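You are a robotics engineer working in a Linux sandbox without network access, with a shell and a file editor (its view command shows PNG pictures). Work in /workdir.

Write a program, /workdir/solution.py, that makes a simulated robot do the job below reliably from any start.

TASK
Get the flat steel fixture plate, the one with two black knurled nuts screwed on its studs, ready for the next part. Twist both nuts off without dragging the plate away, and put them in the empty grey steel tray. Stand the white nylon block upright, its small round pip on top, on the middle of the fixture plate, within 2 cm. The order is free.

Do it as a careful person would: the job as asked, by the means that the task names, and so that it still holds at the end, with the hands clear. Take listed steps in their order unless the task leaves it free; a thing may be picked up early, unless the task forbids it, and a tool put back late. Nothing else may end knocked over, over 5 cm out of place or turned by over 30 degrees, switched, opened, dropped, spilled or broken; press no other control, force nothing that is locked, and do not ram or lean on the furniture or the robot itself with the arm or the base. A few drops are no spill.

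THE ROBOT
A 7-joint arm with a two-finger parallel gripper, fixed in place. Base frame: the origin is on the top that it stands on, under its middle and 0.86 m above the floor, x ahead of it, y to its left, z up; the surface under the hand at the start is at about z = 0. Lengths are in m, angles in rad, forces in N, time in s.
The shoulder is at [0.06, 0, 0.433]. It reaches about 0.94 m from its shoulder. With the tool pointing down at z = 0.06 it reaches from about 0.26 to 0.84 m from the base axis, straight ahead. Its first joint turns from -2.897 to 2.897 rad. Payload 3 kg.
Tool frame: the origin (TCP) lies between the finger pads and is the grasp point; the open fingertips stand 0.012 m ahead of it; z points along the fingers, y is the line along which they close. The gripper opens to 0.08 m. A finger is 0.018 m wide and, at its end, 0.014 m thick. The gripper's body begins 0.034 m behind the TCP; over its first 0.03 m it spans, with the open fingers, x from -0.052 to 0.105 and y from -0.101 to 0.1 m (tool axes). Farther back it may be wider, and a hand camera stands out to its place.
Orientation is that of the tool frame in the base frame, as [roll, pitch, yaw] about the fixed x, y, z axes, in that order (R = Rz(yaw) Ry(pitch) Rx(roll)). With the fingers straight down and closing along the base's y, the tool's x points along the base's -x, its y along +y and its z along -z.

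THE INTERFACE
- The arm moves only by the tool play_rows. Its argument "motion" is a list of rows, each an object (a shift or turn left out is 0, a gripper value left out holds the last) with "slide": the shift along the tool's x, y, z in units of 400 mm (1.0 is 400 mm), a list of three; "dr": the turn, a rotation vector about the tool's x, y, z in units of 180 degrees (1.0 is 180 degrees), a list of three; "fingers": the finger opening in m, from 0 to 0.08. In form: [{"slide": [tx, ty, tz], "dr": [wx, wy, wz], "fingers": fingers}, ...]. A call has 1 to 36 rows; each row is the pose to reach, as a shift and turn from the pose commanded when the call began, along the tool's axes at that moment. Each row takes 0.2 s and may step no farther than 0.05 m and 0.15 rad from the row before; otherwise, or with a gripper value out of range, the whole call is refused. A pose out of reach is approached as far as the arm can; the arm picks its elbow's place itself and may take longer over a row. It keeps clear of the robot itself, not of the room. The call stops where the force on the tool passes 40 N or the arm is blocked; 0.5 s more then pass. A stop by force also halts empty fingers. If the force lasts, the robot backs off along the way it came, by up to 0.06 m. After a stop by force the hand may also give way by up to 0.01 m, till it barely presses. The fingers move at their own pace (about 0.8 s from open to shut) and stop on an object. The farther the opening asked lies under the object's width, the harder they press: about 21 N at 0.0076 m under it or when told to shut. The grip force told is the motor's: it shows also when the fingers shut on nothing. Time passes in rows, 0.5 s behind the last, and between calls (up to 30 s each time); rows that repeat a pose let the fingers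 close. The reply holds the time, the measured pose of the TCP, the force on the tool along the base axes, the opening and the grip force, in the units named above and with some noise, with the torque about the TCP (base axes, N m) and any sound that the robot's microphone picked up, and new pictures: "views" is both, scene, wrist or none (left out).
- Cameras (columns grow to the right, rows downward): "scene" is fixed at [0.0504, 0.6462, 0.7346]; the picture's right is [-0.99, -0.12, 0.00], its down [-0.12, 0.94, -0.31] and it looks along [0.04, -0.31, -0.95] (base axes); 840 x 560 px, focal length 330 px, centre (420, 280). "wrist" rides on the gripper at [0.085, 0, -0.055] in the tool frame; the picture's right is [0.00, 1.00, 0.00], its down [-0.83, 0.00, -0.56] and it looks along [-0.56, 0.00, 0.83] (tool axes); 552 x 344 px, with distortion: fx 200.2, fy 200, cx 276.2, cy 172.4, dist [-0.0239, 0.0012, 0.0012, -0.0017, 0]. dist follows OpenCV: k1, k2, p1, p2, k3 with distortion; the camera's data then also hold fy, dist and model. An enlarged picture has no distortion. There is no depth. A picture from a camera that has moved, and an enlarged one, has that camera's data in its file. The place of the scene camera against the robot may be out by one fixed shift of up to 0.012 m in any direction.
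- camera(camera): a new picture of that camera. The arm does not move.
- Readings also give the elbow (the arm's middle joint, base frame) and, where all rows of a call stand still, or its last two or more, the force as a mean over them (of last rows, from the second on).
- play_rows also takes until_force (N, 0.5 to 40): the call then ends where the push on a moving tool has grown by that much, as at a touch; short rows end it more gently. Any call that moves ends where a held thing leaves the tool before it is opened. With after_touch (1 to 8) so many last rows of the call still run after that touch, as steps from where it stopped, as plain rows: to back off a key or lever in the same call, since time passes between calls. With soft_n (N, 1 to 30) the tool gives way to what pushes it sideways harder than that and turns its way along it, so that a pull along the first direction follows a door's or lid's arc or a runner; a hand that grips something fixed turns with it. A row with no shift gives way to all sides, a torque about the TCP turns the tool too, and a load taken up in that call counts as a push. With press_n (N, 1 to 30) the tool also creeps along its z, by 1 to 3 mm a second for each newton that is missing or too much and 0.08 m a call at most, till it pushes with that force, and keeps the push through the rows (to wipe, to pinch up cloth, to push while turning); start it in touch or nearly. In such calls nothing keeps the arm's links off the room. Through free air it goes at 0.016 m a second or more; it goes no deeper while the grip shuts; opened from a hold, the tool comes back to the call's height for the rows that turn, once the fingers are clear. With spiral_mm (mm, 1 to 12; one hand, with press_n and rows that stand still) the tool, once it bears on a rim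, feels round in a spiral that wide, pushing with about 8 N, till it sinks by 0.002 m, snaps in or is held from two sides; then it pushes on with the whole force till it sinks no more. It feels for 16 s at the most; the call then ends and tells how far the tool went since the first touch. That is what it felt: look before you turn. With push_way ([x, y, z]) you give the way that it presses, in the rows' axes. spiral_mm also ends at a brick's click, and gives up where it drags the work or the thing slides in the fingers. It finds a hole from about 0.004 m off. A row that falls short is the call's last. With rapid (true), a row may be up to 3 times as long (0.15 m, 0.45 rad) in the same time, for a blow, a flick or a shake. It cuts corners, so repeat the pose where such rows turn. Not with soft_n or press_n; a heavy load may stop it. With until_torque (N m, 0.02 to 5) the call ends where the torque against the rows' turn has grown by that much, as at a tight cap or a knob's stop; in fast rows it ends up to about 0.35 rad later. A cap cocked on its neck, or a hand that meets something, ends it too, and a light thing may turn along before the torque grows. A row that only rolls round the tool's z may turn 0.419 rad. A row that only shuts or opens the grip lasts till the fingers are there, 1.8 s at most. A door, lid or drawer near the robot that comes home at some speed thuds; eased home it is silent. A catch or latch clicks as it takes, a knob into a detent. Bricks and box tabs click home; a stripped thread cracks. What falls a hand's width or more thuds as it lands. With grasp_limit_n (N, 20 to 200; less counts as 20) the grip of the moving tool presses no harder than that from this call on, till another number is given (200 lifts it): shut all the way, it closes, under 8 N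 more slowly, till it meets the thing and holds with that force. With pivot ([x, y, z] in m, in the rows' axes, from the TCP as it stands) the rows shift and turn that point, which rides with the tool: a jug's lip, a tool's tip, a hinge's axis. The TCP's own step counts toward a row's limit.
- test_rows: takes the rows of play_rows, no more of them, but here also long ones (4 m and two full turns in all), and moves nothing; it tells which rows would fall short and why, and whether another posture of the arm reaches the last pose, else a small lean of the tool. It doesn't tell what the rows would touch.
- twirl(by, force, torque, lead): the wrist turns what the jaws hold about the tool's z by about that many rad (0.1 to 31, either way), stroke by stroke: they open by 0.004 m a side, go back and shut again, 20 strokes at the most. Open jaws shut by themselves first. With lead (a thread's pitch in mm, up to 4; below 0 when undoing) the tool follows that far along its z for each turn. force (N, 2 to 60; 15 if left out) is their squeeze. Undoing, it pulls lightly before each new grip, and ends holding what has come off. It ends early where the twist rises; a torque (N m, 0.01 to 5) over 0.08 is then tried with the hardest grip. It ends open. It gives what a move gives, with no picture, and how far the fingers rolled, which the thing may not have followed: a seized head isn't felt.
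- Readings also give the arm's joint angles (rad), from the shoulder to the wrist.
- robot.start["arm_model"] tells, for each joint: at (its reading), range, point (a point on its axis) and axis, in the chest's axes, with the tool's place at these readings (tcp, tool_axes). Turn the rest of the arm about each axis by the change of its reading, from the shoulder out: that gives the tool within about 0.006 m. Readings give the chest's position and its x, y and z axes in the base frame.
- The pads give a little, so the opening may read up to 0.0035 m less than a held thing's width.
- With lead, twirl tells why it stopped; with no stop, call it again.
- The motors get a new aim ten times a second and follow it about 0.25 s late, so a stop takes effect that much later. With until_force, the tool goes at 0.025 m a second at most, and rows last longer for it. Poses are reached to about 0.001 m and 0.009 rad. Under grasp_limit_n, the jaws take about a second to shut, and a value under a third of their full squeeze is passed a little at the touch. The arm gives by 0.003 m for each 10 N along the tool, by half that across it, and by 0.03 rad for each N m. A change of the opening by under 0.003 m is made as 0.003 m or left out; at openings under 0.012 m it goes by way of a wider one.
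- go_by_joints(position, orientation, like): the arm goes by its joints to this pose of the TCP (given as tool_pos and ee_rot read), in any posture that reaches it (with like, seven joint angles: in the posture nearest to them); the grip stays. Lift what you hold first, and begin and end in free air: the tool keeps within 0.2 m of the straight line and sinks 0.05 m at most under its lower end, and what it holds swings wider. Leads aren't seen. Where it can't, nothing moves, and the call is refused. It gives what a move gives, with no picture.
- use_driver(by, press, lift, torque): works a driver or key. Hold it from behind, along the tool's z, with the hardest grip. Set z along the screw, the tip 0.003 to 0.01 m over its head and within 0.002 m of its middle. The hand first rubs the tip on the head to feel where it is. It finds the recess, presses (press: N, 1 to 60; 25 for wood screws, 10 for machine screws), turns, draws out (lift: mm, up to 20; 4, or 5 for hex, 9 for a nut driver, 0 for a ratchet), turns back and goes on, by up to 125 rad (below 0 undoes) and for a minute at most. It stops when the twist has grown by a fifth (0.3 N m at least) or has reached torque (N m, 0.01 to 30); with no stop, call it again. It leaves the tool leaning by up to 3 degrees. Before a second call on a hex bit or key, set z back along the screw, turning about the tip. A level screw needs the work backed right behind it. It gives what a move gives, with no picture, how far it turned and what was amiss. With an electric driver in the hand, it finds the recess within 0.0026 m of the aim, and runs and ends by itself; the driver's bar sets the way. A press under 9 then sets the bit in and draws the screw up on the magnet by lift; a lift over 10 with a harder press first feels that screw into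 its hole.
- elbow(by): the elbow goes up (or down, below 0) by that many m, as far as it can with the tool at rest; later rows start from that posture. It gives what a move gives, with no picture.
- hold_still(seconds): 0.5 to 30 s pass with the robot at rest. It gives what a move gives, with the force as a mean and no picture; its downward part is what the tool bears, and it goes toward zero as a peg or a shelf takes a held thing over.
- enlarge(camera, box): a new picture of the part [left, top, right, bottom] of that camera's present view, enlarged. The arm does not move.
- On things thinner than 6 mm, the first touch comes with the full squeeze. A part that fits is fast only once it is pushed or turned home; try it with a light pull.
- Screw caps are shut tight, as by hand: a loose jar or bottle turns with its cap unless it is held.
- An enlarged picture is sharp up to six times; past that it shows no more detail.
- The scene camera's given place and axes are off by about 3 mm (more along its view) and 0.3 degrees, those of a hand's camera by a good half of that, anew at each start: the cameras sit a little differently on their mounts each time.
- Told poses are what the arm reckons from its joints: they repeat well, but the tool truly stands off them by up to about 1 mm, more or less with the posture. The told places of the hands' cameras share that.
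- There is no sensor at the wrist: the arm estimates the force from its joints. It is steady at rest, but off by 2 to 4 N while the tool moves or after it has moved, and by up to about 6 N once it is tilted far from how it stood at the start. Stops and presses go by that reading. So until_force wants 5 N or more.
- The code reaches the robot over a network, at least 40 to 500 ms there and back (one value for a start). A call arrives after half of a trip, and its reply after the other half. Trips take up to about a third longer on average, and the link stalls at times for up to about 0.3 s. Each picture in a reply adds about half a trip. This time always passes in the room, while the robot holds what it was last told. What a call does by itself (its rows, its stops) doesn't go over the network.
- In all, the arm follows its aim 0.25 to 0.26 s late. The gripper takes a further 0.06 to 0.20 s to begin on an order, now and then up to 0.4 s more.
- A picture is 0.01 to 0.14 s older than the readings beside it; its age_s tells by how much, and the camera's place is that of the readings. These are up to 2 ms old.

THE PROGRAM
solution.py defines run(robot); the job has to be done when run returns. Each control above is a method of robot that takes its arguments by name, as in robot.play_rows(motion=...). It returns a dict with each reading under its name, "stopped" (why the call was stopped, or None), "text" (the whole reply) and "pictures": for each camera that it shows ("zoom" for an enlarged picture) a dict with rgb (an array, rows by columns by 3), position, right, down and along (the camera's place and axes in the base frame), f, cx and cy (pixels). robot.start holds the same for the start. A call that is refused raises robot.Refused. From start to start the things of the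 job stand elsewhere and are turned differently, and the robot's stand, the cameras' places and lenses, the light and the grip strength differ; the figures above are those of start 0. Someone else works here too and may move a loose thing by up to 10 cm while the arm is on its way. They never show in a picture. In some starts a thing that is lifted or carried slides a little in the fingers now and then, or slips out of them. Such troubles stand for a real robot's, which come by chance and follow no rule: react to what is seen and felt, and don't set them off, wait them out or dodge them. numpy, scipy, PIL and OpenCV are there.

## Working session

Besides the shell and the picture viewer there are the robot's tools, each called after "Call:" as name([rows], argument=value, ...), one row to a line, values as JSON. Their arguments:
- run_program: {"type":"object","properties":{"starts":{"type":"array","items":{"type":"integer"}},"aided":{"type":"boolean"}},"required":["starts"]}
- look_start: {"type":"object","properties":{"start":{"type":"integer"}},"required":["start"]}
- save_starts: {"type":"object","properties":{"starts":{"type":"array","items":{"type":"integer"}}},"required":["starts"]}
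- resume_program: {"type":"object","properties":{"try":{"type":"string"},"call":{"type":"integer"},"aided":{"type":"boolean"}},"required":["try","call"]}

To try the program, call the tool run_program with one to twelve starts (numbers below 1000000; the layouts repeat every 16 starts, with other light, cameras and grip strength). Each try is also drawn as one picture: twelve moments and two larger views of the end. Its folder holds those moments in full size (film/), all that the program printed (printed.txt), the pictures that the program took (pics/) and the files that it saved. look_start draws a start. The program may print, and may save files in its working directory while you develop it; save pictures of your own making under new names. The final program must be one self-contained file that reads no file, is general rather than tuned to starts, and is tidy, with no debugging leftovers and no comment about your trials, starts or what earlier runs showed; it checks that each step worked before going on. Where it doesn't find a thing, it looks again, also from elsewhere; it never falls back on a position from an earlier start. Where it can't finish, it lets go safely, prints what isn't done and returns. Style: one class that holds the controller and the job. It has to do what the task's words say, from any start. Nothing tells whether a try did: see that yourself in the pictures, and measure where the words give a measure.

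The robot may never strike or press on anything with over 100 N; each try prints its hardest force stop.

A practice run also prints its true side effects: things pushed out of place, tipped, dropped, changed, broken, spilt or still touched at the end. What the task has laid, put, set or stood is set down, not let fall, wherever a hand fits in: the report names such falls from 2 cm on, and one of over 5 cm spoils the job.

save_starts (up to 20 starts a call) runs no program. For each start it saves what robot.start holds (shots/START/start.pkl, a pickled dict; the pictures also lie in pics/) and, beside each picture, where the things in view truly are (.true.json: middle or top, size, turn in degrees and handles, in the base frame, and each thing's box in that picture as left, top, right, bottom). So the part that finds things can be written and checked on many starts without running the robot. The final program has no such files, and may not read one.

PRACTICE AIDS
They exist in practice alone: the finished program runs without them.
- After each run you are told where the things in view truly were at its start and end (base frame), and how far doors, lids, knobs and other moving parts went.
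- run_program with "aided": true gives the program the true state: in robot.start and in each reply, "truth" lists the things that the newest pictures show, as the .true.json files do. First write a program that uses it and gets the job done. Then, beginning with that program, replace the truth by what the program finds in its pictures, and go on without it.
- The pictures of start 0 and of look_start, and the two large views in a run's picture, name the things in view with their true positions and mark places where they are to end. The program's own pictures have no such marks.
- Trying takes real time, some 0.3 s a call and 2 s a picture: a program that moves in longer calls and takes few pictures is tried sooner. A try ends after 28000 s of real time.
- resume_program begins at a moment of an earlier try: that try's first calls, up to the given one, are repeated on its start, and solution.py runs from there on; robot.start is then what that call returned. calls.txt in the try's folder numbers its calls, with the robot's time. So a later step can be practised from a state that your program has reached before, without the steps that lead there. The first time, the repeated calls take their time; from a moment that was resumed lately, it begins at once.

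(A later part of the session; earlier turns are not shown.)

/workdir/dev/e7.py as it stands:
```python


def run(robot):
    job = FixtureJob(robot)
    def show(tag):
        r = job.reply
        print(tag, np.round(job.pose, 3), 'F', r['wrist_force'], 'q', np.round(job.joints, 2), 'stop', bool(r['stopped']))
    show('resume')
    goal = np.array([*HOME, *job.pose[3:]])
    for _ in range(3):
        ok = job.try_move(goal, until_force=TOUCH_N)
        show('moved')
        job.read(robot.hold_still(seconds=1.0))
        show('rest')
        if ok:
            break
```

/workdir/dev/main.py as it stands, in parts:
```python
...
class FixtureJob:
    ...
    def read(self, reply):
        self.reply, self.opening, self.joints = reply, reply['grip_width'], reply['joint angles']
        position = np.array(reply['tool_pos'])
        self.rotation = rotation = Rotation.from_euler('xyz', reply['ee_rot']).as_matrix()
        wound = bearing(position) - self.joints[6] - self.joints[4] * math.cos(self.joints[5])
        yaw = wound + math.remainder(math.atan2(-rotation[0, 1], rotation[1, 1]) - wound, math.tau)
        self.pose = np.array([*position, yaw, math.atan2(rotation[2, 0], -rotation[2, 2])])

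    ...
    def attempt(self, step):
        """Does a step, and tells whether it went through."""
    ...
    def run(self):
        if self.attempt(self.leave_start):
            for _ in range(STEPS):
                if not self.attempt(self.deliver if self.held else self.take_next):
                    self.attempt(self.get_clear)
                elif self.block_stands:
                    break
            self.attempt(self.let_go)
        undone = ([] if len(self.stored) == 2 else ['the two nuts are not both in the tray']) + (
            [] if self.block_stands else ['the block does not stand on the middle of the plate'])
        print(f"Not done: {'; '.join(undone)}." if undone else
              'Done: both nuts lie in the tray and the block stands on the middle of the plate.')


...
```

```bash
cd /workdir && sed -i "s/^    job = FixtureJob(robot)/    robot.start['pictures'] = robot.camera(camera='wrist')['pictures']\n    job = FixtureJob(robot)/" dev/e7.py && cat dev/main.py dev/e7.py > solution.py && cat dev/hook.py | head -70
```

```text
# ======== development logging ========
import pickle, traceback, time as _time
_LOG = open('log.txt', 'w')
def _log(*a):
    print(*a, file=_LOG, flush=True)
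def _name(shape):
    for k, s in globals().items():
        if s is shape: return k
    return 'BLOCK%d' % [s is shape for s in BLOCKS + LEANING_BLOCKS].index(True)
def _fmt(x):
    if isinstance(x, Record) and hasattr(x, 'shape') and hasattr(x, 'pose'):
        nm = _name(x.shape)
        return f"{nm}{np.round(x.pose, 4).tolist()}" + (f" s{x.score:.2f}/{x.weakest:.2f} seen{x.seen:.2f} w{x.warmth:.2f} sp{x.spread:.2f}" if hasattr(x, 'score') else '') + (f' pip{np.round(x.pip,1).tolist()}' if hasattr(x,'pip') and x.pip[2]<.9 else '')
    if isinstance(x, Record): return 'rec'
    if isinstance(x, np.ndarray): return str(np.round(x, 4).tolist()) if x.size < 9 else 'arr'
    if isinstance(x, (list, tuple)): return '[' + '; '.join(_fmt(y) for y in x[:5]) + ']'
    if callable(x): return 'fn'
    if isinstance(x, float): return f'{x:.4f}'
    return str(x)
_depth = [0]; _nv = [0]
def _wrap(name, entry=False):
    f = getattr(FixtureJob, name)
    def g(self, *a, **k):
        if entry: _log(' ' * _depth[0] + f'> {name}', _fmt(a[:2]), 't', self.reply['clock'])
        _depth[0] += 1
        try:
            r = f(self, *a, **k)
        except Exception as e:
            _depth[0] -= 1
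            if entry: _log(' ' * _depth[0] + f'! {name}', repr(e))
            raise
        _depth[0] -= 1
        if r is not None or not entry: _log(' ' * _depth[0] + f'< {name}', _fmt(r))
        return r
    setattr(FixtureJob, name, g)
for _n in ('find', 'unscrew', 'store_nut', 'stand_block', 'pick_up', 'set_down', 'get_clear', 'calibrate', 'leave_start', 'take_next', 'lay_aside', 'look_at_block', 'carry', 'scan', 'take', 'stand_up', 'find_stray_nut', 'survey', 'reach_for_nut', 'lead_away'):
    if hasattr(FixtureJob, _n): _wrap(_n, True)
for _n in ('lifts_free', 'spot', 'look_again', 'still_there', 'nuts_on_studs', 'nuts_in_tray', 'choose'):
    if hasattr(FixtureJob, _n): _wrap(_n)
_read0 = FixtureJob.read
def _read(self, reply):
    _read0(self, reply)
    if reply.get('stopped') or reply.get('sound') or 'strokes' in reply:
        _log(' ' * _depth[0] + '  STOP', reply['clock'], _fmt(self.pose), 'w', self.opening, 'F', reply['wrist_force'], str(reply['stopped'])[:90], reply.get('sound'), reply.get('fingers rolled'))
    _TRAIL.append((reply['clock'], self.pose.copy(), self.opening, reply['wrist_force'], reply['joint angles'], reply['text'] if reply.get('stopped') else ''))
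_TRAIL = []
FixtureJob.read = _read
_roll0 = FixtureJob.roll
def _roll(self, yaw, rest=0, **k):
    _roll0(self, yaw, rest, **k)
    if rest: _log(' ' * _depth[0] + '  roll', self.reply['clock'], _fmt(self.pose), self.reply['wrist_force'], self.reply['torque'][2], np.round(self.joints, 1).tolist())
FixtureJob.roll = _roll
_view0 = FixtureJob.view
_make0 = make_view
def make_view(picture, in_the_way, shift):
    pickle.dump((picture, in_the_way, shift), open(f'v{_nv[0]:03d}.pkl', 'wb'))
    v = _make0(picture, in_the_way, shift); v.n = _nv[0]; _nv[0] += 1
    return v
def _view(self, *a, **k):
    v = _view0(self, *a, **k)
    _log(' ' * _depth[0] + f'  v{v.n}', _fmt(self.pose))
    return v
FixtureJob.view = _view
_fit0 = fit; _FITS = []
def fit(views, shape, pose, *a, **k):
    r = _fit0(views, shape, pose, *a, **k)
    _FITS.append(([v.n for v in views], _name(shape), r.pose.copy(), r.score, r.weakest, r.seen, r.warmth, r.spread))
    return r
```

Call:
resume_program(try="024_start5021", call=4)

```text
start 5021: the program ran to its end; ended at 48 s after 5 calls; force stops 0; side effects: none; picture: runs/026_start5021/film.png
truly, at the start (base frame, m): fixture plate middle [0.438, 0.438, 0.023], turned 45.0 degrees; arbor tray top [0.615, 0.615, 0.004], turned 45.0 degrees; nylon blank middle [0.335, 0.603, 0.022], turned 45.0 degrees; press lever middle [0.005, 0.493, 0.326], turned to 0.0 degrees (shut 0.0, open 150.0); press ram middle [0.021, 0.403, 0.243], slid to 0.0 (shut 0.0, open 0.06); end mill middle [0.014, 0.75, 0.055], turned 45.0 degrees; measuring jug middle [-0.109, 0.725, 0.073], turned -45.0 degrees; end mill middle [0.046, 0.781, 0.057], turned 45.0 degrees; end mill middle [0.078, 0.813, 0.059], turned 45.0 degrees; collet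 middle [0.129, 0.716, 0.024], turned 85.0 degrees; end mill middle [0.11, 0.845, 0.061], turned 45.0 degrees; collet middle [0.156, 0.672, 0.024], turned 45.0 degrees; end mill stand middle [0.094, 0.829, 0.02], turned 45.0 degrees; end mill middle [0.142, 0.877, 0.063], turned 45.0 degrees; rear bush middle [0.127, 0.509, 0.027], slid to 0.0 (shut 0.0, open 0.016); collet middle [0.182, 0.769, 0.024], turned 105.0 degrees
truly, at the end (base frame, m): fixture plate middle [0.438, 0.438, 0.023], turned 45.0 degrees; arbor tray top [0.615, 0.615, 0.004], turned 45.0 degrees; nylon blank middle [0.335, 0.603, 0.022], turned 45.0 degrees; knurled nut middle [0.41, 0.41, 0.038], turned 45.0 degrees; knurled nut middle [0.467, 0.467, 0.038], turned 45.0 degrees
truly, parts that move: press lever turns from 0 (shut) to 150 (open) degrees: 0 at the start, 0 to 0 on the way, 0 at the end; press ram slides from 0 (shut) to 60 (open) mm: 0 at the start, 0 to 0 on the way, 0 at the end; rear bush slides from 0 (shut) to 16 (open) mm: 0 at the start, 0 to 0 on the way, 0 at the end; nylon pip slides from 0 (shut) to 5 (open) mm: -0 at the start, -0 to -0 on the way, -0 at the end; front bush slides from 0 (shut) to 16 (open) mm: 0 at the start, 0 to 0 on the way, 0 at the end
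resume [0.319 0.672 0.332 0.001 0.001] F [-1.7, -2.5, 0.7] q [ 1.58  0.69 -0.52  1.4   0.36  1.14  1.02] stop False
moved [0.38  0.401 0.35  0.001 0.001] F [-0.5, -1.7, -0.4] q [ 1.6   0.   -0.7   2.29  0.    0.85  0.9 ] stop True
rest [0.38  0.401 0.35  0.001 0.001] F [-0.3, -1.6, -0.4] q [ 1.6   0.   -0.7   2.29  0.    0.85  0.9 ] stop False
moved [0.419 0.22  0.361 0.001 0.001] F [-0.2, 0.4, -1.2] q [ 1.35 -0.4  -0.8   2.56 -0.36  0.9   0.82] stop False
rest [0.421 0.22  0.361 0.001 0.001] F [-1.2, 0.4, -1.5] q [ 1.35 -0.4  -0.8   2.56 -0.36  0.9   0.82] stop False
```

```bash
cd /workdir && python3 - <<'E'
p='dev/main.py'
s=open(p).read()
a="        if self.attempt(self.leave_start):\n"
b="        if any(self.attempt(self.leave_start) for _ in range(3)):\n"
assert s.count(a)==1
open(p,'w').write(s.replace(a,b))
E
cp dev/main.py solution.py && cp dev/main.py dev/main_027.py && diff dev/main_024.py solution.py
```

```text
897c897
<         if self.attempt(self.leave_start):
---
>         if any(self.attempt(self.leave_start) for _ in range(3)):
```

Call:
run_program(starts=[5021,5024,5025,5026,5027,5028,5029,5030,5031,5032,5033,5034])

```text
start 5021: the program ran to its end; ended at 617 s after 291 calls; force stops 0; side effects: none; picture: runs/027_start5021/film.png
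truly, at the start (base frame, m): fixture plate middle [0.438, 0.438, 0.023], turned 45.0 degrees; arbor tray top [0.615, 0.615, 0.004], turned 45.0 degrees; nylon blank middle [0.335, 0.603, 0.022], turned 45.0 degrees; press lever middle [0.005, 0.493, 0.326], turned to 0.0 degrees (shut 0.0, open 150.0); press ram middle [0.021, 0.403, 0.243], slid to 0.0 (shut 0.0, open 0.06); end mill middle [0.014, 0.75, 0.055], turned 45.0 degrees; measuring jug middle [-0.109, 0.725, 0.073], turned -45.0 degrees; end mill middle [0.046, 0.781, 0.057], turned 45.0 degrees; end mill middle [0.078, 0.813, 0.059], turned 45.0 degrees; collet middle [0.129, 0.716, 0.024], turned 85.0 degrees; end mill middle [0.11, 0.845, 0.061], turned 45.0 degrees; collet middle [0.156, 0.672, 0.024], turned 45.0 degrees; end mill stand middle [0.094, 0.829, 0.02], turned 45.0 degrees; end mill middle [0.142, 0.877, 0.063], turned 45.0 degrees; rear bush middle [0.127, 0.509, 0.027], slid to 0.0 (shut 0.0, open 0.016); collet middle [0.182, 0.769, 0.024], turned 105.0 degrees
truly, at the end (base frame, m): fixture plate middle [0.437, 0.437, 0.023], turned 46.0 degrees; arbor tray top [0.615, 0.615, 0.004], turned 45.0 degrees; nylon blank middle [0.438, 0.437, 0.042], turned 46.0 degrees; nylon pip middle [0.438, 0.437, 0.064], slid to 0.0 (shut 0.0, open 0.005); front bush middle [0.191, 0.445, 0.027], slid to 0.0 (shut 0.0, open 0.016); steel link middle [0.202, 0.457, 0.011], turned 45.0 degrees; knurled nut middle [0.564, 0.564, 0.014], turned 104.0 degrees; knurled nut middle [0.587, 0.599, 0.014], turned 138.0 degrees; collet nut middle [0.354, 0.749, 0.083], turned 45.0 degrees; rear bush middle [0.127, 0.509, 0.027], slid to 0.0 (shut 0.0, open 0.016); steel link middle [0.139, 0.52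, 0.011], turned 45.0 degrees; arbor tray middle [0.615, 0.615, 0.02], turned 45.0 degrees; collet chuck middle [0.354, 0.749, 0.042], turned 45.0 degrees; collet middle [0.156, 0.672, 0.024], turned 45.0 degrees; middle bench drawer middle [0.474, 0.516, -0.15], slid to 0.0 (shut 0.0, open 0.36); press ram middle [0.021, 0.403, 0.243], slid to 0.0 (shut 0.0, open 0.06)
truly, parts that move: press lever turns from 0 (shut) to 150 (open) degrees: 0 at the start, 0 to 0 on the way, 0 at the end; press ram slides from 0 (shut) to 60 (open) mm: 0 at the start, 0 to 0 on the way, 0 at the end; rear bush slides from 0 (shut) to 16 (open) mm: 0 at the start, 0 to 0 on the way, 0 at the end; front bush slides from 0 (shut) to 16 (open) mm: 0 at the start, 0 to 0 on the way, 0 at the end; middle bench drawer slides from 0 (shut) to 360 (open) mm: 0 at the start, 0 to 0 on the way, 0 at the end; nylon pip slides from 0 (shut) to 5 (open) mm: -0 at the start, -0 to -0 on the way, 0 at the end; aluminium pip slides from 0 (shut) to 5 (open) mm: -0 at the start, -0 to -0 on the way, -0 at the end; brass pip slides from 0 (shut) to 5 (open) mm: 0 at the start, 0 to 0 on the way, 0 at the end
Setback: the nylon block does not come up.
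Done: both nuts lie in the tray and the block stands on the middle of the plate.

start 5024: the program ran to its end; ended at 686 s after 300 calls; force stops 0; side effects: none; picture: runs/027_start5024/film.png
truly, at the start (base frame, m): fixture plate middle [0.403, 0.403, 0.023], turned 45.0 degrees; arbor tray top [0.58, 0.58, 0.004], turned 45.0 degrees; nylon blank middle [0.387, 0.699, 0.022], turned 45.0 degrees; knurled nut middle [0.375, 0.375, 0.038], turned 45.0 degrees; knurled nut middle [0.431, 0.431, 0.038], turned 45.0 degrees
truly, at the end (base frame, m): fixture plate middle [0.401, 0.402, 0.023], turned 44.0 degrees; arbor tray top [0.58, 0.58, 0.004], turned 45.0 degrees; nylon blank middle [0.402, 0.401, 0.042], turned -135.0 degrees; nylon pip middle [0.402, 0.401, 0.064], slid to 0.0 (shut 0.0, open 0.005); front bush middle [0.156, 0.41, 0.027], slid to 0.0 (shut 0.0, open 0.016); steel link middle [0.167, 0.421, 0.011], turned 45.0 degrees; knurled nut middle [0.529, 0.53, 0.014], turned 126.0 degrees; knurled nut middle [0.563, 0.551, 0.014], turned -95.0 degrees; collet nut middle [0.318, 0.714, 0.083], turned 45.0 degrees; collet middle [0.318, 0.714, 0.072], turned 65.0 degrees; rear bush middle [0.092, 0.474, 0.027], slid to 0.0 (shut 0.0, open 0.016); steel link middle [0.103, 0.485, 0.011], turned 45.0 degrees; arbor tray middle [0.58, 0.58, 0.02], turned 45.0 degrees; collet middle [0.12, 0.636, 0.024], turned 45.0 degrees; press ram middle [-0.014, 0.368, 0.243], slid to 0.0 (shut 0.0, open 0.06); collet tray middle [0.134, 0.686, 0.01], turned 45.0 degrees
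truly, parts that move: front bush slides from 0 (shut) to 16 (open) mm: 0 at the start, 0 to 0 on the way, 0 at the end; middle bench drawer slides from 0 (shut) to 360 (open) mm: 0 at the start, 0 to 0 on the way, 0 at the end; rear bush slides from 0 (shut) to 16 (open) mm: 0 at the start, 0 to 0 on the way, 0 at the end; press ram slides from 0 (shut) to 60 (open) mm: 0 at the start, 0 to 0 on the way, 0 at the end; press lever turns from 0 (shut) to 150 (open) degrees: 0 at the start, 0 to 0 on the way, 0 at the end; aluminium pip slides from 0 (shut) to 5 (open) mm: -0 at the start, -0 to -0 on the way, -0 at the end; nylon pip slides from 0 (shut) to 5 (open) mm: -0 at the start, -0 to -0 on the way, 0 at the end; brass pip slides from 0 (shut) to 5 (open) mm: 0 at the start, 0 to 0 on the way, 0 at the end
Setback: the nylon block is no longer where it was.
Done: both nuts lie in the tray and the block stands on the middle of the plate.

start 5025: the program ran to its end; ended at 556 s after 253 calls; force stops 0; side effects: none; picture: runs/027_start5025/film.png
truly, at the start (base frame, m): fixture plate middle [0.438, 0.438, 0.023], turned 45.0 degrees; arbor tray top [0.615, 0.615, 0.004], turned 45.0 degrees; nylon blank middle [0.263, 0.58, 0.022], turned 45.0 degrees; press lever middle [0.005, 0.493, 0.326], turned to 0.0 degrees (shut 0.0, open 150.0); press ram middle [0.021, 0.403, 0.243], slid to 0.0 (shut 0.0, open 0.06); rear bush middle [0.127, 0.509, 0.027], slid to 0.0 (shut 0.0, open 0.016); steel link middle [0.139, 0.52, 0.011], turned 45.0 degrees; front bush middle [0.191, 0.445, 0.027], slid to 0.0 (shut 0.0, open 0.016); nylon pip middle [0.263, 0.58, 0.044], slid to -0.0 (shut 0.0, open 0.005); collet middle [0.156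, 0.672, 0.024], turned 45.0 degrees; steel link middle [0.202, 0.457, 0.011], turned 45.0 degrees; collet middle [0.129, 0.716, 0.024], turned 85.0 degrees; end mill middle [0.014, 0.75, 0.055], turned 45.0 degrees; collet tray middle [0.17, 0.721, 0.01], turned 45.0 degrees; end mill middle [0.046, 0.781, 0.057], turned 45.0 degrees; collet middle [0.182, 0.769, 0.024], turned 105.0 degrees
truly, at the end (base frame, m): fixture plate middle [0.434, 0.434, 0.023], turned 47.0 degrees; arbor tray top [0.615, 0.615, 0.004], turned 45.0 degrees; nylon blank middle [0.433, 0.434, 0.042], turned 47.0 degrees; nylon pip middle [0.433, 0.434, 0.064], slid to 0.0 (shut 0.0, open 0.005); front bush middle [0.191, 0.445, 0.027], slid to 0.0 (shut 0.0, open 0.016); steel link middle [0.202, 0.457, 0.011], turned 45.0 degrees; knurled nut middle [0.566, 0.565, 0.014], turned -101.0 degrees; knurled nut middle [0.598, 0.598, 0.014], turned -160.0 degrees; rear bush middle [0.127, 0.509, 0.027], slid to 0.0 (shut 0.0, open 0.016); steel link middle [0.139, 0.52, 0.011], turned 45.0 degrees; arbor tray middle [0.615, 0.615, 0.02], turned 45.0 degrees; collet middle [0.156, 0.672, 0.024], turned 45.0 degrees; middle bench drawer middle [0.474, 0.516, -0.15], slid to 0.0 (shut 0.0, open 0.36); press ram middle [0.021, 0.403, 0.243], slid to 0.0 (shut 0.0, open 0.06); collet tray middle [0.17, 0.721, 0.01], turned 45.0 degrees; press lever middle [0.005, 0.493, 0.326], turned to 0.0 degrees (shut 0.0, open 150.0)
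truly, parts that move: press lever turns from 0 (shut) to 150 (open) degrees: 0 at the start, 0 to 0 on the way, 0 at the end; press ram slides from 0 (shut) to 60 (open) mm: 0 at the start, 0 to 0 on the way, 0 at the end; rear bush slides from 0 (shut) to 16 (open) mm: 0 at the start, 0 to 0 on the way, 0 at the end; front bush slides from 0 (shut) to 16 (open) mm: 0 at the start, 0 to 0 on the way, 0 at the end; nylon pip slides from 0 (shut) to 5 (open) mm: -0 at the start, -0 to -0 on the way, 0 at the end; middle bench drawer slides from 0 (shut) to 360 (open) mm: 0 at the start, 0 to 0 on the way, 0 at the end; aluminium pip slides from 0 (shut) to 5 (open) mm: -0 at the start, -0 to -0 on the way, -0 at the end; brass pip slides from 0 (shut) to 5 (open) mm: 0 at the start, 0 to 0 on the way, 0 at the end
Done: both nuts lie in the tray and the block stands on the middle of the plate.

start 5026: the program ran to its end; ended at 519 s after 246 calls; force stops 0; side effects: none; picture: runs/027_start5026/film.png
truly, at the start (base frame, m): fixture plate middle [0.403, 0.403, 0.023], turned 45.0 degrees; arbor tray top [0.58, 0.58, 0.004], turned 45.0 degrees; nylon blank middle [0.364, 0.496, 0.022], turned 45.0 degrees; press lever middle [-0.031, 0.458, 0.326], turned to 0.0 degrees (shut 0.0, open 150.0); rear bush middle [0.092, 0.474, 0.027], slid to 0.0 (shut 0.0, open 0.016); steel link middle [0.103, 0.485, 0.011], turned 45.0 degrees; front bush middle [0.156, 0.41, 0.027], slid to 0.0 (shut 0.0, open 0.016); steel link middle [0.167, 0.421, 0.011], turned 45.0 degrees; collet middle [0.12, 0.636, 0.024], turned 45.0 degrees; collet middle [0.093, 0.68, 0.024], turned 85.0 degrees; end mill middle [-0.021, 0.714, 0.055], turned 45.0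 degrees; end mill middle [0.011, 0.746, 0.057], turned 45.0 degrees; collet tray middle [0.134, 0.686, 0.01], turned 45.0 degrees; measuring jug middle [-0.145, 0.689, 0.073], turned -45.0 degrees; end mill middle [0.043, 0.778, 0.059], turned 45.0 degrees; collet middle [0.147, 0.733, 0.024], turned 105.0 degrees
truly, at the end (base frame, m): fixture plate middle [0.403, 0.401, 0.023], turned 46.0 degrees; arbor tray top [0.58, 0.58, 0.004], turned 45.0 degrees; nylon blank middle [0.405, 0.4, 0.042], turned 136.0 degrees; nylon pip middle [0.405, 0.4, 0.064], slid to 0.0 (shut 0.0, open 0.005); front bush middle [0.156, 0.41, 0.027], slid to 0.0 (shut 0.0, open 0.016); steel link middle [0.167, 0.421, 0.011], turned 45.0 degrees; knurled nut middle [0.529, 0.529, 0.014], turned -162.0 degrees; knurled nut middle [0.566, 0.554, 0.014], turned -162.0 degrees; collet nut middle [0.318, 0.714, 0.083], turned 45.0 degrees; rear bush middle [0.092, 0.474, 0.027], slid to 0.0 (shut 0.0, open 0.016); steel link middle [0.103, 0.485, 0.011], turned 45.0 degrees; arbor tray middle [0.58, 0.58, 0.02], turned 45.0 degrees; collet middle [0.12, 0.636, 0.024], turned 45.0 degrees; press ram middle [-0.014, 0.368, 0.243], slid to 0.0 (shut 0.0, open 0.06); collet tray middle [0.134, 0.686, 0.01], turned 45.0 degrees; aluminium pip middle [0.541, 0.746, 0.044], slid to -0.0 (shut 0.0, open 0.005)
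truly, parts that move: press lever turns from 0 (shut) to 150 (open) degrees: 0 at the start, 0 to 0 on the way, 0 at the end; rear bush slides from 0 (shut) to 16 (open) mm: 0 at the start, 0 to 0 on the way, 0 at the end; front bush slides from 0 (shut) to 16 (open) mm: 0 at the start, 0 to 0 on the way, 0 at the end; nylon pip slides from 0 (shut) to 5 (open) mm: -0 at the start, -0 to -0 on the way, 0 at the end; aluminium pip slides from 0 (shut) to 5 (open) mm: -0 at the start, -0 to -0 on the way, -0 at the end; brass pip slides from 0 (shut) to 5 (open) mm: 0 at the start, 0 to 0 on the way, 0 at the end; press ram slides from 0 (shut) to 60 (open) mm: 0 at the start, 0 to 0 on the way, 0 at the end
Done: both nuts lie in the tray and the block stands on the middle of the plate.

start 5027: the program ran to its end; ended at 495 s after 242 calls; force stops 0; side effects: none; picture: runs/027_start5027/film.png
truly, at the start (base frame, m): fixture plate middle [0.403, 0.403, 0.023], turned 45.0 degrees; arbor tray top [0.58, 0.58, 0.004], turned 45.0 degrees; nylon blank middle [0.414, 0.604, 0.022], turned 45.0 degrees; knurled nut middle [0.375, 0.375, 0.038], turned 45.0 degrees; knurled nut middle [0.431, 0.431, 0.038], turned 45.0 degrees
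truly, at the end (base frame, m): fixture plate middle [0.402, 0.402, 0.023], turned 45.0 degrees; arbor tray top [0.58, 0.58, 0.004], turned 45.0 degrees; nylon blank middle [0.403, 0.403, 0.042], turned 45.0 degrees; nylon pip middle [0.403, 0.403, 0.064], slid to 0.0 (shut 0.0, open 0.005); front bush middle [0.156, 0.41, 0.027], slid to 0.0 (shut 0.0, open 0.016); steel link middle [0.167, 0.421, 0.011], turned 45.0 degrees; knurled nut middle [0.529, 0.527, 0.014], turned -178.0 degrees; knurled nut middle [0.563, 0.55, 0.014], turned -162.0 degrees; collet nut middle [0.318, 0.714, 0.083], turned 45.0 degrees; rear bush middle [0.092, 0.474, 0.027], slid to 0.0 (shut 0.0, open 0.016); steel link middle [0.103, 0.485, 0.011], turned 45.0 degrees; arbor tray middle [0.58, 0.58, 0.02], turned 45.0 degrees; collet chuck middle [0.318, 0.714, 0.042], turned 45.0 degrees; collet middle [0.12, 0.636, 0.024], turned 45.0 degrees; middle bench drawer middle [0.438, 0.481, -0.15], slid to 0.0 (shut 0.0, open 0.36); collet tray middle [0.134, 0.686, 0.01], turned 45.0 degrees
truly, parts that move: front bush slides from 0 (shut) to 16 (open) mm: 0 at the start, 0 to 0 on the way, 0 at the end; nylon pip slides from 0 (shut) to 5 (open) mm: -0 at the start, -0 to -0 on the way, 0 at the end; middle bench drawer slides from 0 (shut) to 360 (open) mm: 0 at the start, 0 to 0 on the way, 0 at the end; rear bush slides from 0 (shut) to 16 (open) mm: 0 at the start, 0 to 0 on the way, 0 at the end; aluminium pip slides from 0 (shut) to 5 (open) mm: -0 at the start, -0 to -0 on the way, -0 at the end; brass pip slides from 0 (shut) to 5 (open) mm: 0 at the start, 0 to 0 on the way, 0 at the end; left bench drawer slides from 0 (shut) to 360 (open) mm: 0 at the start, 0 to 0 on the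 way, 0 at the end; right bench drawer slides from 0 (shut) to 360 (open) mm: 0 at the start, 0 to 0 on the way, 0 at the end
Done: both nuts lie in the tray and the block stands on the middle of the plate.

start 5028: the program ran to its end; ended at 662 s after 286 calls; force stops 0; side effects: none; picture: runs/027_start5028/film.png
truly, at the start (base frame, m): fixture plate middle [0.474, 0.474, 0.023], turned 45.0 degrees; arbor tray top [0.651, 0.65, 0.004], turned 45.0 degrees; nylon blank middle [0.281, 0.678, 0.022], turned 45.0 degrees; knurled nut middle [0.446, 0.445, 0.038], turned 45.0 degrees; knurled nut middle [0.502, 0.502, 0.038], turned 45.0 degrees
truly, at the end (base frame, m): fixture plate middle [0.474, 0.473, 0.023], turned 45.0 degrees; arbor tray top [0.651, 0.651, 0.004], turned 45.0 degrees; nylon blank middle [0.474, 0.472, 0.042], turned 46.0 degrees; nylon pip middle [0.474, 0.472, 0.064], slid to 0.0 (shut 0.0, open 0.005); front bush middle [0.226, 0.481, 0.027], slid to 0.0 (shut 0.0, open 0.016); steel link middle [0.238, 0.492, 0.011], turned 45.0 degrees; knurled nut middle [0.599, 0.6, 0.014], turned -70.0 degrees; knurled nut middle [0.644, 0.624, 0.014], turned -142.0 degrees; collet nut middle [0.389, 0.785, 0.083], turned 45.0 degrees; rear bush middle [0.163, 0.544, 0.027], slid to 0.0 (shut 0.0, open 0.016); steel link middle [0.174, 0.556, 0.011], turned 45.0 degrees; arbor tray middle [0.651, 0.651, 0.02], turned 45.0 degrees; collet chuck middle [0.389, 0.785, 0.042], turned 45.0 degrees; collet middle [0.191, 0.707, 0.024], turned 45.0 degrees; middle bench drawer middle [0.509, 0.552, -0.15], slid to 0.0 (shut 0.0, open 0.36); press ram middle [0.057, 0.438, 0.243], slid to 0.0 (shut 0.0, open 0.06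)
truly, parts that move: press ram slides from 0 (shut) to 60 (open) mm: 0 at the start, 0 to 0 on the way, 0 at the end; front bush slides from 0 (shut) to 16 (open) mm: 0 at the start, 0 to 0 on the way, 0 at the end; middle bench drawer slides from 0 (shut) to 360 (open) mm: 0 at the start, 0 to 0 on the way, 0 at the end; rear bush slides from 0 (shut) to 16 (open) mm: 0 at the start, 0 to 0 on the way, 0 at the end; nylon pip slides from 0 (shut) to 5 (open) mm: -0 at the start, -0 to -0 on the way, 0 at the end; aluminium pip slides from 0 (shut) to 5 (open) mm: -0 at the start, -0 to -0 on the way, -0 at the end; brass pip slides from 0 (shut) to 5 (open) mm: 0 at the start, 0 to 0 on the way, 0 at the end; left bench drawer slides from 0 (shut) to 360 (open) mm: 0 at the start, 0 to 0 on the way, 0 at the end
Setback: the hand fell short of its aim (stopped in row 5: the force on the tool changed by as much as was asked; the commanded pose now lies on the row's line, as far along as the tool got).
Setback: the nylon block is no longer where it was.
Done: both nuts lie in the tray and the block stands on the middle of the plate.

start 5029: the program ran to its end; ended at 525 s after 236 calls; force stops 0; side effects: none; picture: runs/027_start5029/film.png
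truly, at the start (base frame, m): fixture plate middle [0.438, 0.438, 0.023], turned 45.0 degrees; arbor tray top [0.615, 0.615, 0.004], turned 45.0 degrees; nylon blank middle [0.441, 0.722, 0.022], turned 45.0 degrees; knurled nut middle [0.41, 0.41, 0.038], turned 45.0 degrees; knurled nut middle [0.467, 0.467, 0.038], turned 45.0 degrees; front bush middle [0.191, 0.445, 0.027], slid to 0.0 (shut 0.0, open 0.016)
truly, at the end (base frame, m): fixture plate middle [0.438, 0.438, 0.023], turned 45.0 degrees; arbor tray top [0.615, 0.615, 0.004], turned 45.0 degrees; nylon blank middle [0.439, 0.438, 0.042], turned 157.0 degrees; nylon pip middle [0.439, 0.438, 0.064], slid to 0.0 (shut 0.0, open 0.005); front bush middle [0.191, 0.445, 0.027], slid to 0.0 (shut 0.0, open 0.016); steel link middle [0.202, 0.457, 0.011], turned 45.0 degrees; knurled nut middle [0.564, 0.564, 0.014], turned -162.0 degrees; knurled nut middle [0.599, 0.6, 0.014], turned -158.0 degrees; collet nut middle [0.354, 0.75, 0.083], turned 45.0 degrees; rear bush middle [0.127, 0.509, 0.027], slid to 0.0 (shut 0.0, open 0.016); steel link middle [0.139, 0.52, 0.011], turned 45.0 degrees; arbor tray middle [0.615, 0.615, 0.02], turned 45.0 degrees; collet chuck middle [0.354, 0.75, 0.042], turned 45.0 degrees; collet middle [0.156, 0.672, 0.024], turned 45.0 degrees; middle bench drawer middle [0.474, 0.516, -0.15], slid to 0.0 (shut 0.0, open 0.36); collet tray middle [0.17, 0.721, 0.01], turned 45.0 degrees
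truly, parts that move: front bush slides from 0 (shut) to 16 (open) mm: 0 at the start, 0 to 0 on the way, 0 at the end; middle bench drawer slides from 0 (shut) to 360 (open) mm: 0 at the start, 0 to 0 on the way, 0 at the end; rear bush slides from 0 (shut) to 16 (open) mm: 0 at the start, 0 to 0 on the way, 0 at the end; nylon pip slides from 0 (shut) to 5 (open) mm: -0 at the start, -0 to -0 on the way, 0 at the end; aluminium pip slides from 0 (shut) to 5 (open) mm: -0 at the start, -0 to -0 on the way, -0 at the end; brass pip slides from 0 (shut) to 5 (open) mm: 0 at the start, 0 to 0 on the way, 0 at the end; right bench drawer slides from 0 (shut) to 360 (open) mm: 0 at the start, 0 to 0 on the way, 0 at the end
Done: both nuts lie in the tray and the block stands on the middle of the plate.

start 5030: the program ran to its end; ended at 563 s after 271 calls; force stops 0; side effects: none; picture: runs/027_start5030/film.png
truly, at the start (base frame, m): fixture plate middle [0.438, 0.438, 0.023], turned 45.0 degrees; arbor tray top [0.615, 0.615, 0.004], turned 45.0 degrees; nylon blank middle [0.245, 0.587, 0.022], turned 45.0 degrees; knurled nut middle [0.41, 0.41, 0.038], turned 45.0 degrees; front bush middle [0.191, 0.445, 0.027], slid to 0.0 (shut 0.0, open 0.016); steel link middle [0.202, 0.457, 0.011], turned 45.0 degrees; knurled nut middle [0.467, 0.467, 0.038], turned 45.0 degrees; nylon pip middle [0.245, 0.587, 0.044], slid to -0.0 (shut 0.0, open 0.005); steel link middle [0.139, 0.52, 0.011], turned 45.0 degrees; collet middle [0.156, 0.672, 0.024], turned 45.0 degrees
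truly, at the end (base frame, m): fixture plate middle [0.44, 0.433, 0.023], turned 51.0 degrees; arbor tray top [0.615, 0.615, 0.004], turned 45.0 degrees; nylon blank middle [0.439, 0.433, 0.042], turned 51.0 degrees; nylon pip middle [0.439, 0.433, 0.064], slid to 0.0 (shut 0.0, open 0.005); front bush middle [0.191, 0.445, 0.027], slid to 0.0 (shut 0.0, open 0.016); steel link middle [0.202, 0.457, 0.011], turned 45.0 degrees; knurled nut middle [0.567, 0.567, 0.014], turned -110.0 degrees; knurled nut middle [0.599, 0.599, 0.014], turned 103.0 degrees; collet nut middle [0.354, 0.749, 0.083], turned 45.0 degrees; collet middle [0.354, 0.749, 0.072], turned 65.0 degrees; steel link middle [0.139, 0.52, 0.011], turned 45.0 degrees; arbor tray middle [0.615, 0.615, 0.02], turned 45.0 degrees; collet chuck middle [0.354, 0.749, 0.042], turned 45.0 degrees; collet middle [0.156, 0.672, 0.024], turned 45.0 degrees; collet tray middle [0.17, 0.721, 0.01], turned 45.0 degrees; collet middle [0.129, 0.716, 0.024], turned 85.0 degrees
truly, parts that move: front bush slides from 0 (shut) to 16 (open) mm: 0 at the start, 0 to 0 on the way, 0 at the end; nylon pip slides from 0 (shut) to 5 (open) mm: -0 at the start, -0 to -0 on the way, 0 at the end; rear bush slides from 0 (shut) to 16 (open) mm: 0 at the start, 0 to 0 on the way, 0 at the end; aluminium pip slides from 0 (shut) to 5 (open) mm: -0 at the start, -0 to -0 on the way, -0 at the end; brass pip slides from 0 (shut) to 5 (open) mm: 0 at the start, 0 to 0 on the way, 0 at the end
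Done: both nuts lie in the tray and the block stands on the middle of the plate.

start 5031: the program ran to its end; ended at 2321 s after 1275 calls; force stops 0; side effects: none; picture: runs/027_start5031/film.png
truly, at the start (base frame, m): fixture plate middle [0.438, 0.438, 0.023], turned 45.0 degrees; arbor tray top [0.615, 0.615, 0.004], turned 45.0 degrees; nylon blank middle [0.49, 0.718, 0.022], turned 45.0 degrees; front bush middle [0.191, 0.445, 0.027], slid to 0.0 (shut 0.0, open 0.016); steel link middle [0.202, 0.457, 0.011], turned 45.0 degrees; knurled nut middle [0.41, 0.41, 0.038], turned 45.0 degrees; press ram middle [0.021, 0.403, 0.243], slid to 0.0 (shut 0.0, open 0.06); rear bush middle [0.127, 0.509, 0.027], slid to 0.0 (shut 0.0, open 0.016); knurled nut middle [0.467, 0.467, 0.038], turned 45.0 degrees; steel link middle [0.139, 0.52, 0.011], turned 45.0 degrees; press lever middle [0.005, 0.493, 0.326], turned to 0.0 degrees (shut 0.0, open 150.0); collet middle [0.156, 0.672, 0.024], turned 45.0 degrees; collet nut middle [0.354, 0.75, 0.083], turned 45.0 degrees; collet middle [0.354, 0.75, 0.072], turned 65.0 degrees; collet middle [0.129, 0.716, 0.024], turned 85.0 degrees; collet chuck middle [0.354, 0.75, 0.042], turned 45.0 degrees
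truly, at the end (base frame, m): fixture plate middle [0.437, 0.436, 0.023], turned 46.0 degrees; arbor tray top [0.615, 0.615, 0.004], turned 45.0 degrees; nylon blank middle [0.491, 0.816, 0.022], turned 44.0 degrees; collet nut middle [0.354, 0.75, 0.083], turned 45.0 degrees; collet middle [0.354, 0.75, 0.072], turned 65.0 degrees; collet chuck middle [0.354, 0.75, 0.042], turned 45.0 degrees; knurled nut middle [0.507, 0.56, 0.014], turned 36.0 degrees; knurled nut middle [0.564, 0.563, 0.014], turned 137.0 degrees; nylon pip middle [0.491, 0.816, 0.044], slid to 0.0 (shut 0.0, open 0.005); collet middle [0.156, 0.672, 0.024], turned 45.0 degrees; front bush middle [0.191, 0.445, 0.027], slid to 0.0 (shut 0.0, open 0.016); steel link middle [0.202, 0.457, 0.011], turned 45.0 degrees; arbor tray middle [0.615, 0.615, 0.02], turned 45.0 degrees; aluminium pip middle [0.576, 0.781, 0.044], slid to -0.0 (shut 0.0, open 0.005); collet middle [0.182, 0.769, 0.024], turned 105.0 degrees; collet tray middle [0.17, 0.721, 0.01], turned 45.0 degrees
truly, parts that move: front bush slides from 0 (shut) to 16 (open) mm: 0 at the start, 0 to 0 on the way, 0 at the end; press ram slides from 0 (shut) to 60 (open) mm: 0 at the start, 0 to 0 on the way, 0 at the end; rear bush slides from 0 (shut) to 16 (open) mm: 0 at the start, 0 to 0 on the way, 0 at the end; press lever turns from 0 (shut) to 150 (open) degrees: 0 at the start, 0 to 0 on the way, 0 at the end; nylon pip slides from 0 (shut) to 5 (open) mm: -0 at the start, -0 to -0 on the way, 0 at the end; middle bench drawer slides from 0 (shut) to 360 (open) mm: 0 at the start, 0 to 0 on the way, 0 at the end; aluminium pip slides from 0 (shut) to 5 (open) mm: -0 at the start, -0 to -0 on the way, -0 at the end; brass pip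 slides from 0 (shut) to 5 (open) mm: 0 at the start, 0 to 0 on the way, 0 at the end
Setback: the nut slipped out of the fingers.
Setback: the nut slipped out of the fingers.
Setback: a nut that was lost was not found.
Setback: the nylon block is no longer where it was.
Setback: there is no room to take the nylon block.
Setback: there is no room to take the nylon block.
Setback: there is no room to take the nylon block.
Setback: there is no room to take the nylon block.
Setback: there is no room to take the nylon block.
Setback: there is no room to take the nylon block.
Setback: there is no room to take the nylon block.
Setback: there is no room to take the nylon block.
Setback: there is no room to take the nylon block.
Setback: there is no room to take the nylon block.
Setback: there is no room to take the nylon block.
Setback: there is no room to take the nylon block.
Setback: there is no room to take the nylon block.
Setback: there is no room to take the nylon block.
Setback: there is no room to take the nylon block.
Setback: there is no room to take the nylon block.
Setback: there is no room to take the nylon block.
Setback: there is no room to take the nylon block.
Setback: there is no room to take the nylon block.
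Setback: there is no room to take the nylon block.
Setback: there is no room to take the nylon block.
Setback: there is no room to take the nylon block.
Setback: there is no room to take the nylon block.
Setback: there is no room to take the nylon block.
Setback: there is no room to take the nylon block.
Setback: there is no room to take the nylon block.
Setback: there is no room to take the nylon block.
Setback: there is no room to take the nylon block.
Setback: there is no room to take the nylon block.
Not done: the two nuts are not both in the tray; the block does not stand on the middle of the plate.

start 5032: the program ran to its end; ended at 508 s after 241 calls; force stops 0; side effects: none; picture: runs/027_start5032/film.png
truly, at the start (base frame, m): fixture plate middle [0.438, 0.438, 0.023], turned 45.0 degrees; arbor tray top [0.615, 0.615, 0.004], turned 45.0 degrees; nylon blank middle [0.248, 0.667, 0.022], turned 45.0 degrees; knurled nut middle [0.41, 0.41, 0.038], turned 45.0 degrees; knurled nut middle [0.467, 0.467, 0.038], turned 45.0 degrees; front bush middle [0.191, 0.445, 0.027], slid to 0.0 (shut 0.0, open 0.016); steel link middle [0.202, 0.457, 0.011], turned 45.0 degrees; rear bush middle [0.127, 0.509, 0.027], slid to 0.0 (shut 0.0, open 0.016); steel link middle [0.139, 0.52, 0.011], turned 45.0 degrees
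truly, at the end (base frame, m): fixture plate middle [0.437, 0.437, 0.023], turned 45.0 degrees; arbor tray top [0.615, 0.615, 0.004], turned 45.0 degrees; nylon blank middle [0.436, 0.437, 0.042], turned -47.0 degrees; nylon pip middle [0.436, 0.437, 0.064], slid to 0.0 (shut 0.0, open 0.005); front bush middle [0.191, 0.445, 0.027], slid to 0.0 (shut 0.0, open 0.016); steel link middle [0.202, 0.457, 0.011], turned 45.0 degrees; knurled nut middle [0.564, 0.564, 0.014], turned -171.0 degrees; knurled nut middle [0.587, 0.599, 0.014], turned 175.0 degrees; collet nut middle [0.354, 0.75, 0.083], turned 45.0 degrees; rear bush middle [0.127, 0.509, 0.027], slid to 0.0 (shut 0.0, open 0.016); collet middle [0.354, 0.75, 0.072], turned 65.0 degrees; steel link middle [0.139, 0.52, 0.011], turned 45.0 degrees; arbor tray middle [0.615, 0.615, 0.02], turned 45.0 degrees; collet chuck middle [0.354, 0.75, 0.042], turned 45.0 degrees; collet middle [0.156, 0.672, 0.024], turned 45.0 degrees; collet tray middle [0.17, 0.721, 0.01], turned 45.0 degrees
truly, parts that move: front bush slides from 0 (shut) to 16 (open) mm: 0 at the start, 0 to 0 on the way, 0 at the end; rear bush slides from 0 (shut) to 16 (open) mm: 0 at the start, 0 to 0 on the way, 0 at the end; aluminium pip slides from 0 (shut) to 5 (open) mm: -0 at the start, -0 to -0 on the way, -0 at the end; nylon pip slides from 0 (shut) to 5 (open) mm: -0 at the start, -0 to -0 on the way, 0 at the end; brass pip slides from 0 (shut) to 5 (open) mm: 0 at the start, 0 to 0 on the way, 0 at the end
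Done: both nuts lie in the tray and the block stands on the middle of the plate.

start 5033: the program ran to its end; ended at 780 s after 318 calls; force stops 0; side effects: none; picture: runs/027_start5033/film.png
truly, at the start (base frame, m): fixture plate middle [0.403, 0.403, 0.023], turned 45.0 degrees; arbor tray top [0.58, 0.58, 0.004], turned 45.0 degrees; nylon blank middle [0.531, 0.404, 0.022], turned 45.0 degrees; press lever middle [-0.031, 0.458, 0.326], turned to 0.0 degrees (shut 0.0, open 150.0); press ram middle [-0.014, 0.368, 0.243], slid to 0.0 (shut 0.0, open 0.06); rear bush middle [0.092, 0.474, 0.027], slid to 0.0 (shut 0.0, open 0.016); steel link middle [0.103, 0.485, 0.011], turned 45.0 degrees; front bush middle [0.156, 0.41, 0.027], slid to 0.0 (shut 0.0, open 0.016); steel link middle [0.167, 0.421, 0.011], turned 45.0 degrees; collet middle [0.12, 0.636, 0.024], turned 45.0 degrees; end mill middle [-0.021, 0.714, 0.055], turned 45.0 degrees; collet middle [0.093, 0.68, 0.024], turned 85.0 degrees; measuring jug middle [-0.145, 0.689, 0.073], turned -45.0 degrees; dull burr middle [-0.078, 0.233, 0.006], slid to 0.0 (shut 0.0, open 0.003); end mill middle [0.011, 0.746, 0.057], turned 45.0 degrees; bright burr middle [-0.036, 0.19, 0.006], slid to -0.0 (shut 0.0, open 0.003)
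truly, at the end (base frame, m): fixture plate middle [0.402, 0.402, 0.023], turned 45.0 degrees; arbor tray top [0.58, 0.58, 0.004], turned 45.0 degrees; nylon blank middle [0.402, 0.403, 0.042], turned -45.0 degrees; nylon pip middle [0.402, 0.403, 0.064], slid to 0.0 (shut 0.0, open 0.005); front bush middle [0.156, 0.41, 0.027], slid to 0.0 (shut 0.0, open 0.016); steel link middle [0.167, 0.421, 0.011], turned 45.0 degrees; knurled nut middle [0.531, 0.53, 0.014], turned -160.0 degrees; knurled nut middle [0.56, 0.559, 0.014], turned -162.0 degrees; rear bush middle [0.092, 0.474, 0.027], slid to 0.0 (shut 0.0, open 0.016); steel link middle [0.103, 0.485, 0.011], turned 45.0 degrees; arbor tray middle [0.58, 0.58, 0.02], turned 45.0 degrees; press ram middle [-0.014, 0.368, 0.243], slid to 0.0 (shut 0.0, open 0.06); press lever middle [-0.031, 0.458, 0.326], turned to 0.0 degrees (shut 0.0, open 150.0); aluminium blank middle [0.541, 0.746, 0.022], turned 45.0 degrees
truly, parts that move: press lever turns from 0 (shut) to 150 (open) degrees: 0 at the start, 0 to 0 on the way, 0 at the end; press ram slides from 0 (shut) to 60 (open) mm: 0 at the start, 0 to 0 on the way, 0 at the end; rear bush slides from 0 (shut) to 16 (open) mm: 0 at the start, 0 to 0 on the way, 0 at the end; front bush slides from 0 (shut) to 16 (open) mm: 0 at the start, 0 to 0 on the way, 0 at the end; dull burr slides from 0 (shut) to 3 (open) mm: 0 at the start, 0 to 0 on the way, 0 at the end; bright burr slides from 0 (shut) to 3 (open) mm: -0 at the start, -0 to -0 on the way, -0 at the end; nylon pip slides from 0 (shut) to 5 (open) mm: -0 at the start, -0 to -0 on the way, 0 at the end; aluminium pip slides from 0 (shut) to 5 (open) mm: -0 at the start, -0 to -0 on the way, -0 at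 the end
Setback: the nylon block is no longer where it was.
Setback: the nylon block is no longer where it was.
Done: both nuts lie in the tray and the block stands on the middle of the plate.

start 5034: the program ran to its end; ended at 503 s after 241 calls; force stops 0; side effects: none; picture: runs/027_start5034/film.png
truly, at the start (base frame, m): fixture plate middle [0.474, 0.474, 0.023], turned 45.0 degrees; arbor tray top [0.651, 0.65, 0.004], turned 45.0 degrees; nylon blank middle [0.328, 0.597, 0.022], turned 45.0 degrees; press ram middle [0.057, 0.438, 0.243], slid to 0.0 (shut 0.0, open 0.06); press lever middle [0.04, 0.529, 0.326], turned to 0.0 degrees (shut 0.0, open 150.0); front bush middle [0.226, 0.481, 0.027], slid to 0.0 (shut 0.0, open 0.016); steel link middle [0.238, 0.492, 0.011], turned 45.0 degrees; rear bush middle [0.163, 0.544, 0.027], slid to 0.0 (shut 0.0, open 0.016); steel link middle [0.174, 0.556, 0.011], turned 45.0 degrees; nylon pip middle [0.328, 0.597, 0.044], slid to -0.0 (shut 0.0, open 0.005); knurled nut middle [0.446, 0.445, 0.038], turned 45.0 degrees; collet middle [0.191, 0.707, 0.024], turned 45.0 degrees; knurled nut middle [0.502, 0.502, 0.038], turned 45.0 degrees; collet middle [0.164, 0.751, 0.024], turned 85.0 degrees
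truly, at the end (base frame, m): fixture plate middle [0.472, 0.473, 0.023], turned 45.0 degrees; arbor tray top [0.651, 0.651, 0.004], turned 45.0 degrees; nylon blank middle [0.471, 0.473, 0.042], turned 45.0 degrees; nylon pip middle [0.471, 0.473, 0.064], slid to 0.0 (shut 0.0, open 0.005); front bush middle [0.226, 0.481, 0.027], slid to 0.0 (shut 0.0, open 0.016); steel link middle [0.238, 0.492, 0.011], turned 45.0 degrees; knurled nut middle [0.602, 0.604, 0.014], turned 146.0 degrees; knurled nut middle [0.64, 0.629, 0.014], turned -157.0 degrees; collet nut middle [0.389, 0.785, 0.083], turned 45.0 degrees; rear bush middle [0.163, 0.544, 0.027], slid to 0.0 (shut 0.0, open 0.016); collet middle [0.389, 0.785, 0.072], turned 65.0 degrees; steel link middle [0.174, 0.556, 0.011], turned 45.0 degrees; arbor tray middle [0.651, 0.651, 0.02], turned 45.0 degrees; collet middle [0.191, 0.707, 0.024], turned 45.0 degrees; press ram middle [0.057, 0.438, 0.243], slid to 0.0 (shut 0.0, open 0.06); collet tray middle [0.205, 0.757, 0.01], turned 45.0 degrees
truly, parts that move: press ram slides from 0 (shut) to 60 (open) mm: 0 at the start, 0 to 0 on the way, 0 at the end; press lever turns from 0 (shut) to 150 (open) degrees: 0 at the start, 0 to 0 on the way, 0 at the end; front bush slides from 0 (shut) to 16 (open) mm: 0 at the start, 0 to 0 on the way, 0 at the end; rear bush slides from 0 (shut) to 16 (open) mm: 0 at the start, 0 to 0 on the way, 0 at the end; nylon pip slides from 0 (shut) to 5 (open) mm: -0 at the start, -0 to -0 on the way, 0 at the end; aluminium pip slides from 0 (shut) to 5 (open) mm: -0 at the start, -0 to -0 on the way, -0 at the end; brass pip slides from 0 (shut) to 5 (open) mm: 0 at the start, 0 to 0 on the way, 0 at the end
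Done: both nuts lie in the tray and the block stands on the middle of the plate.
```

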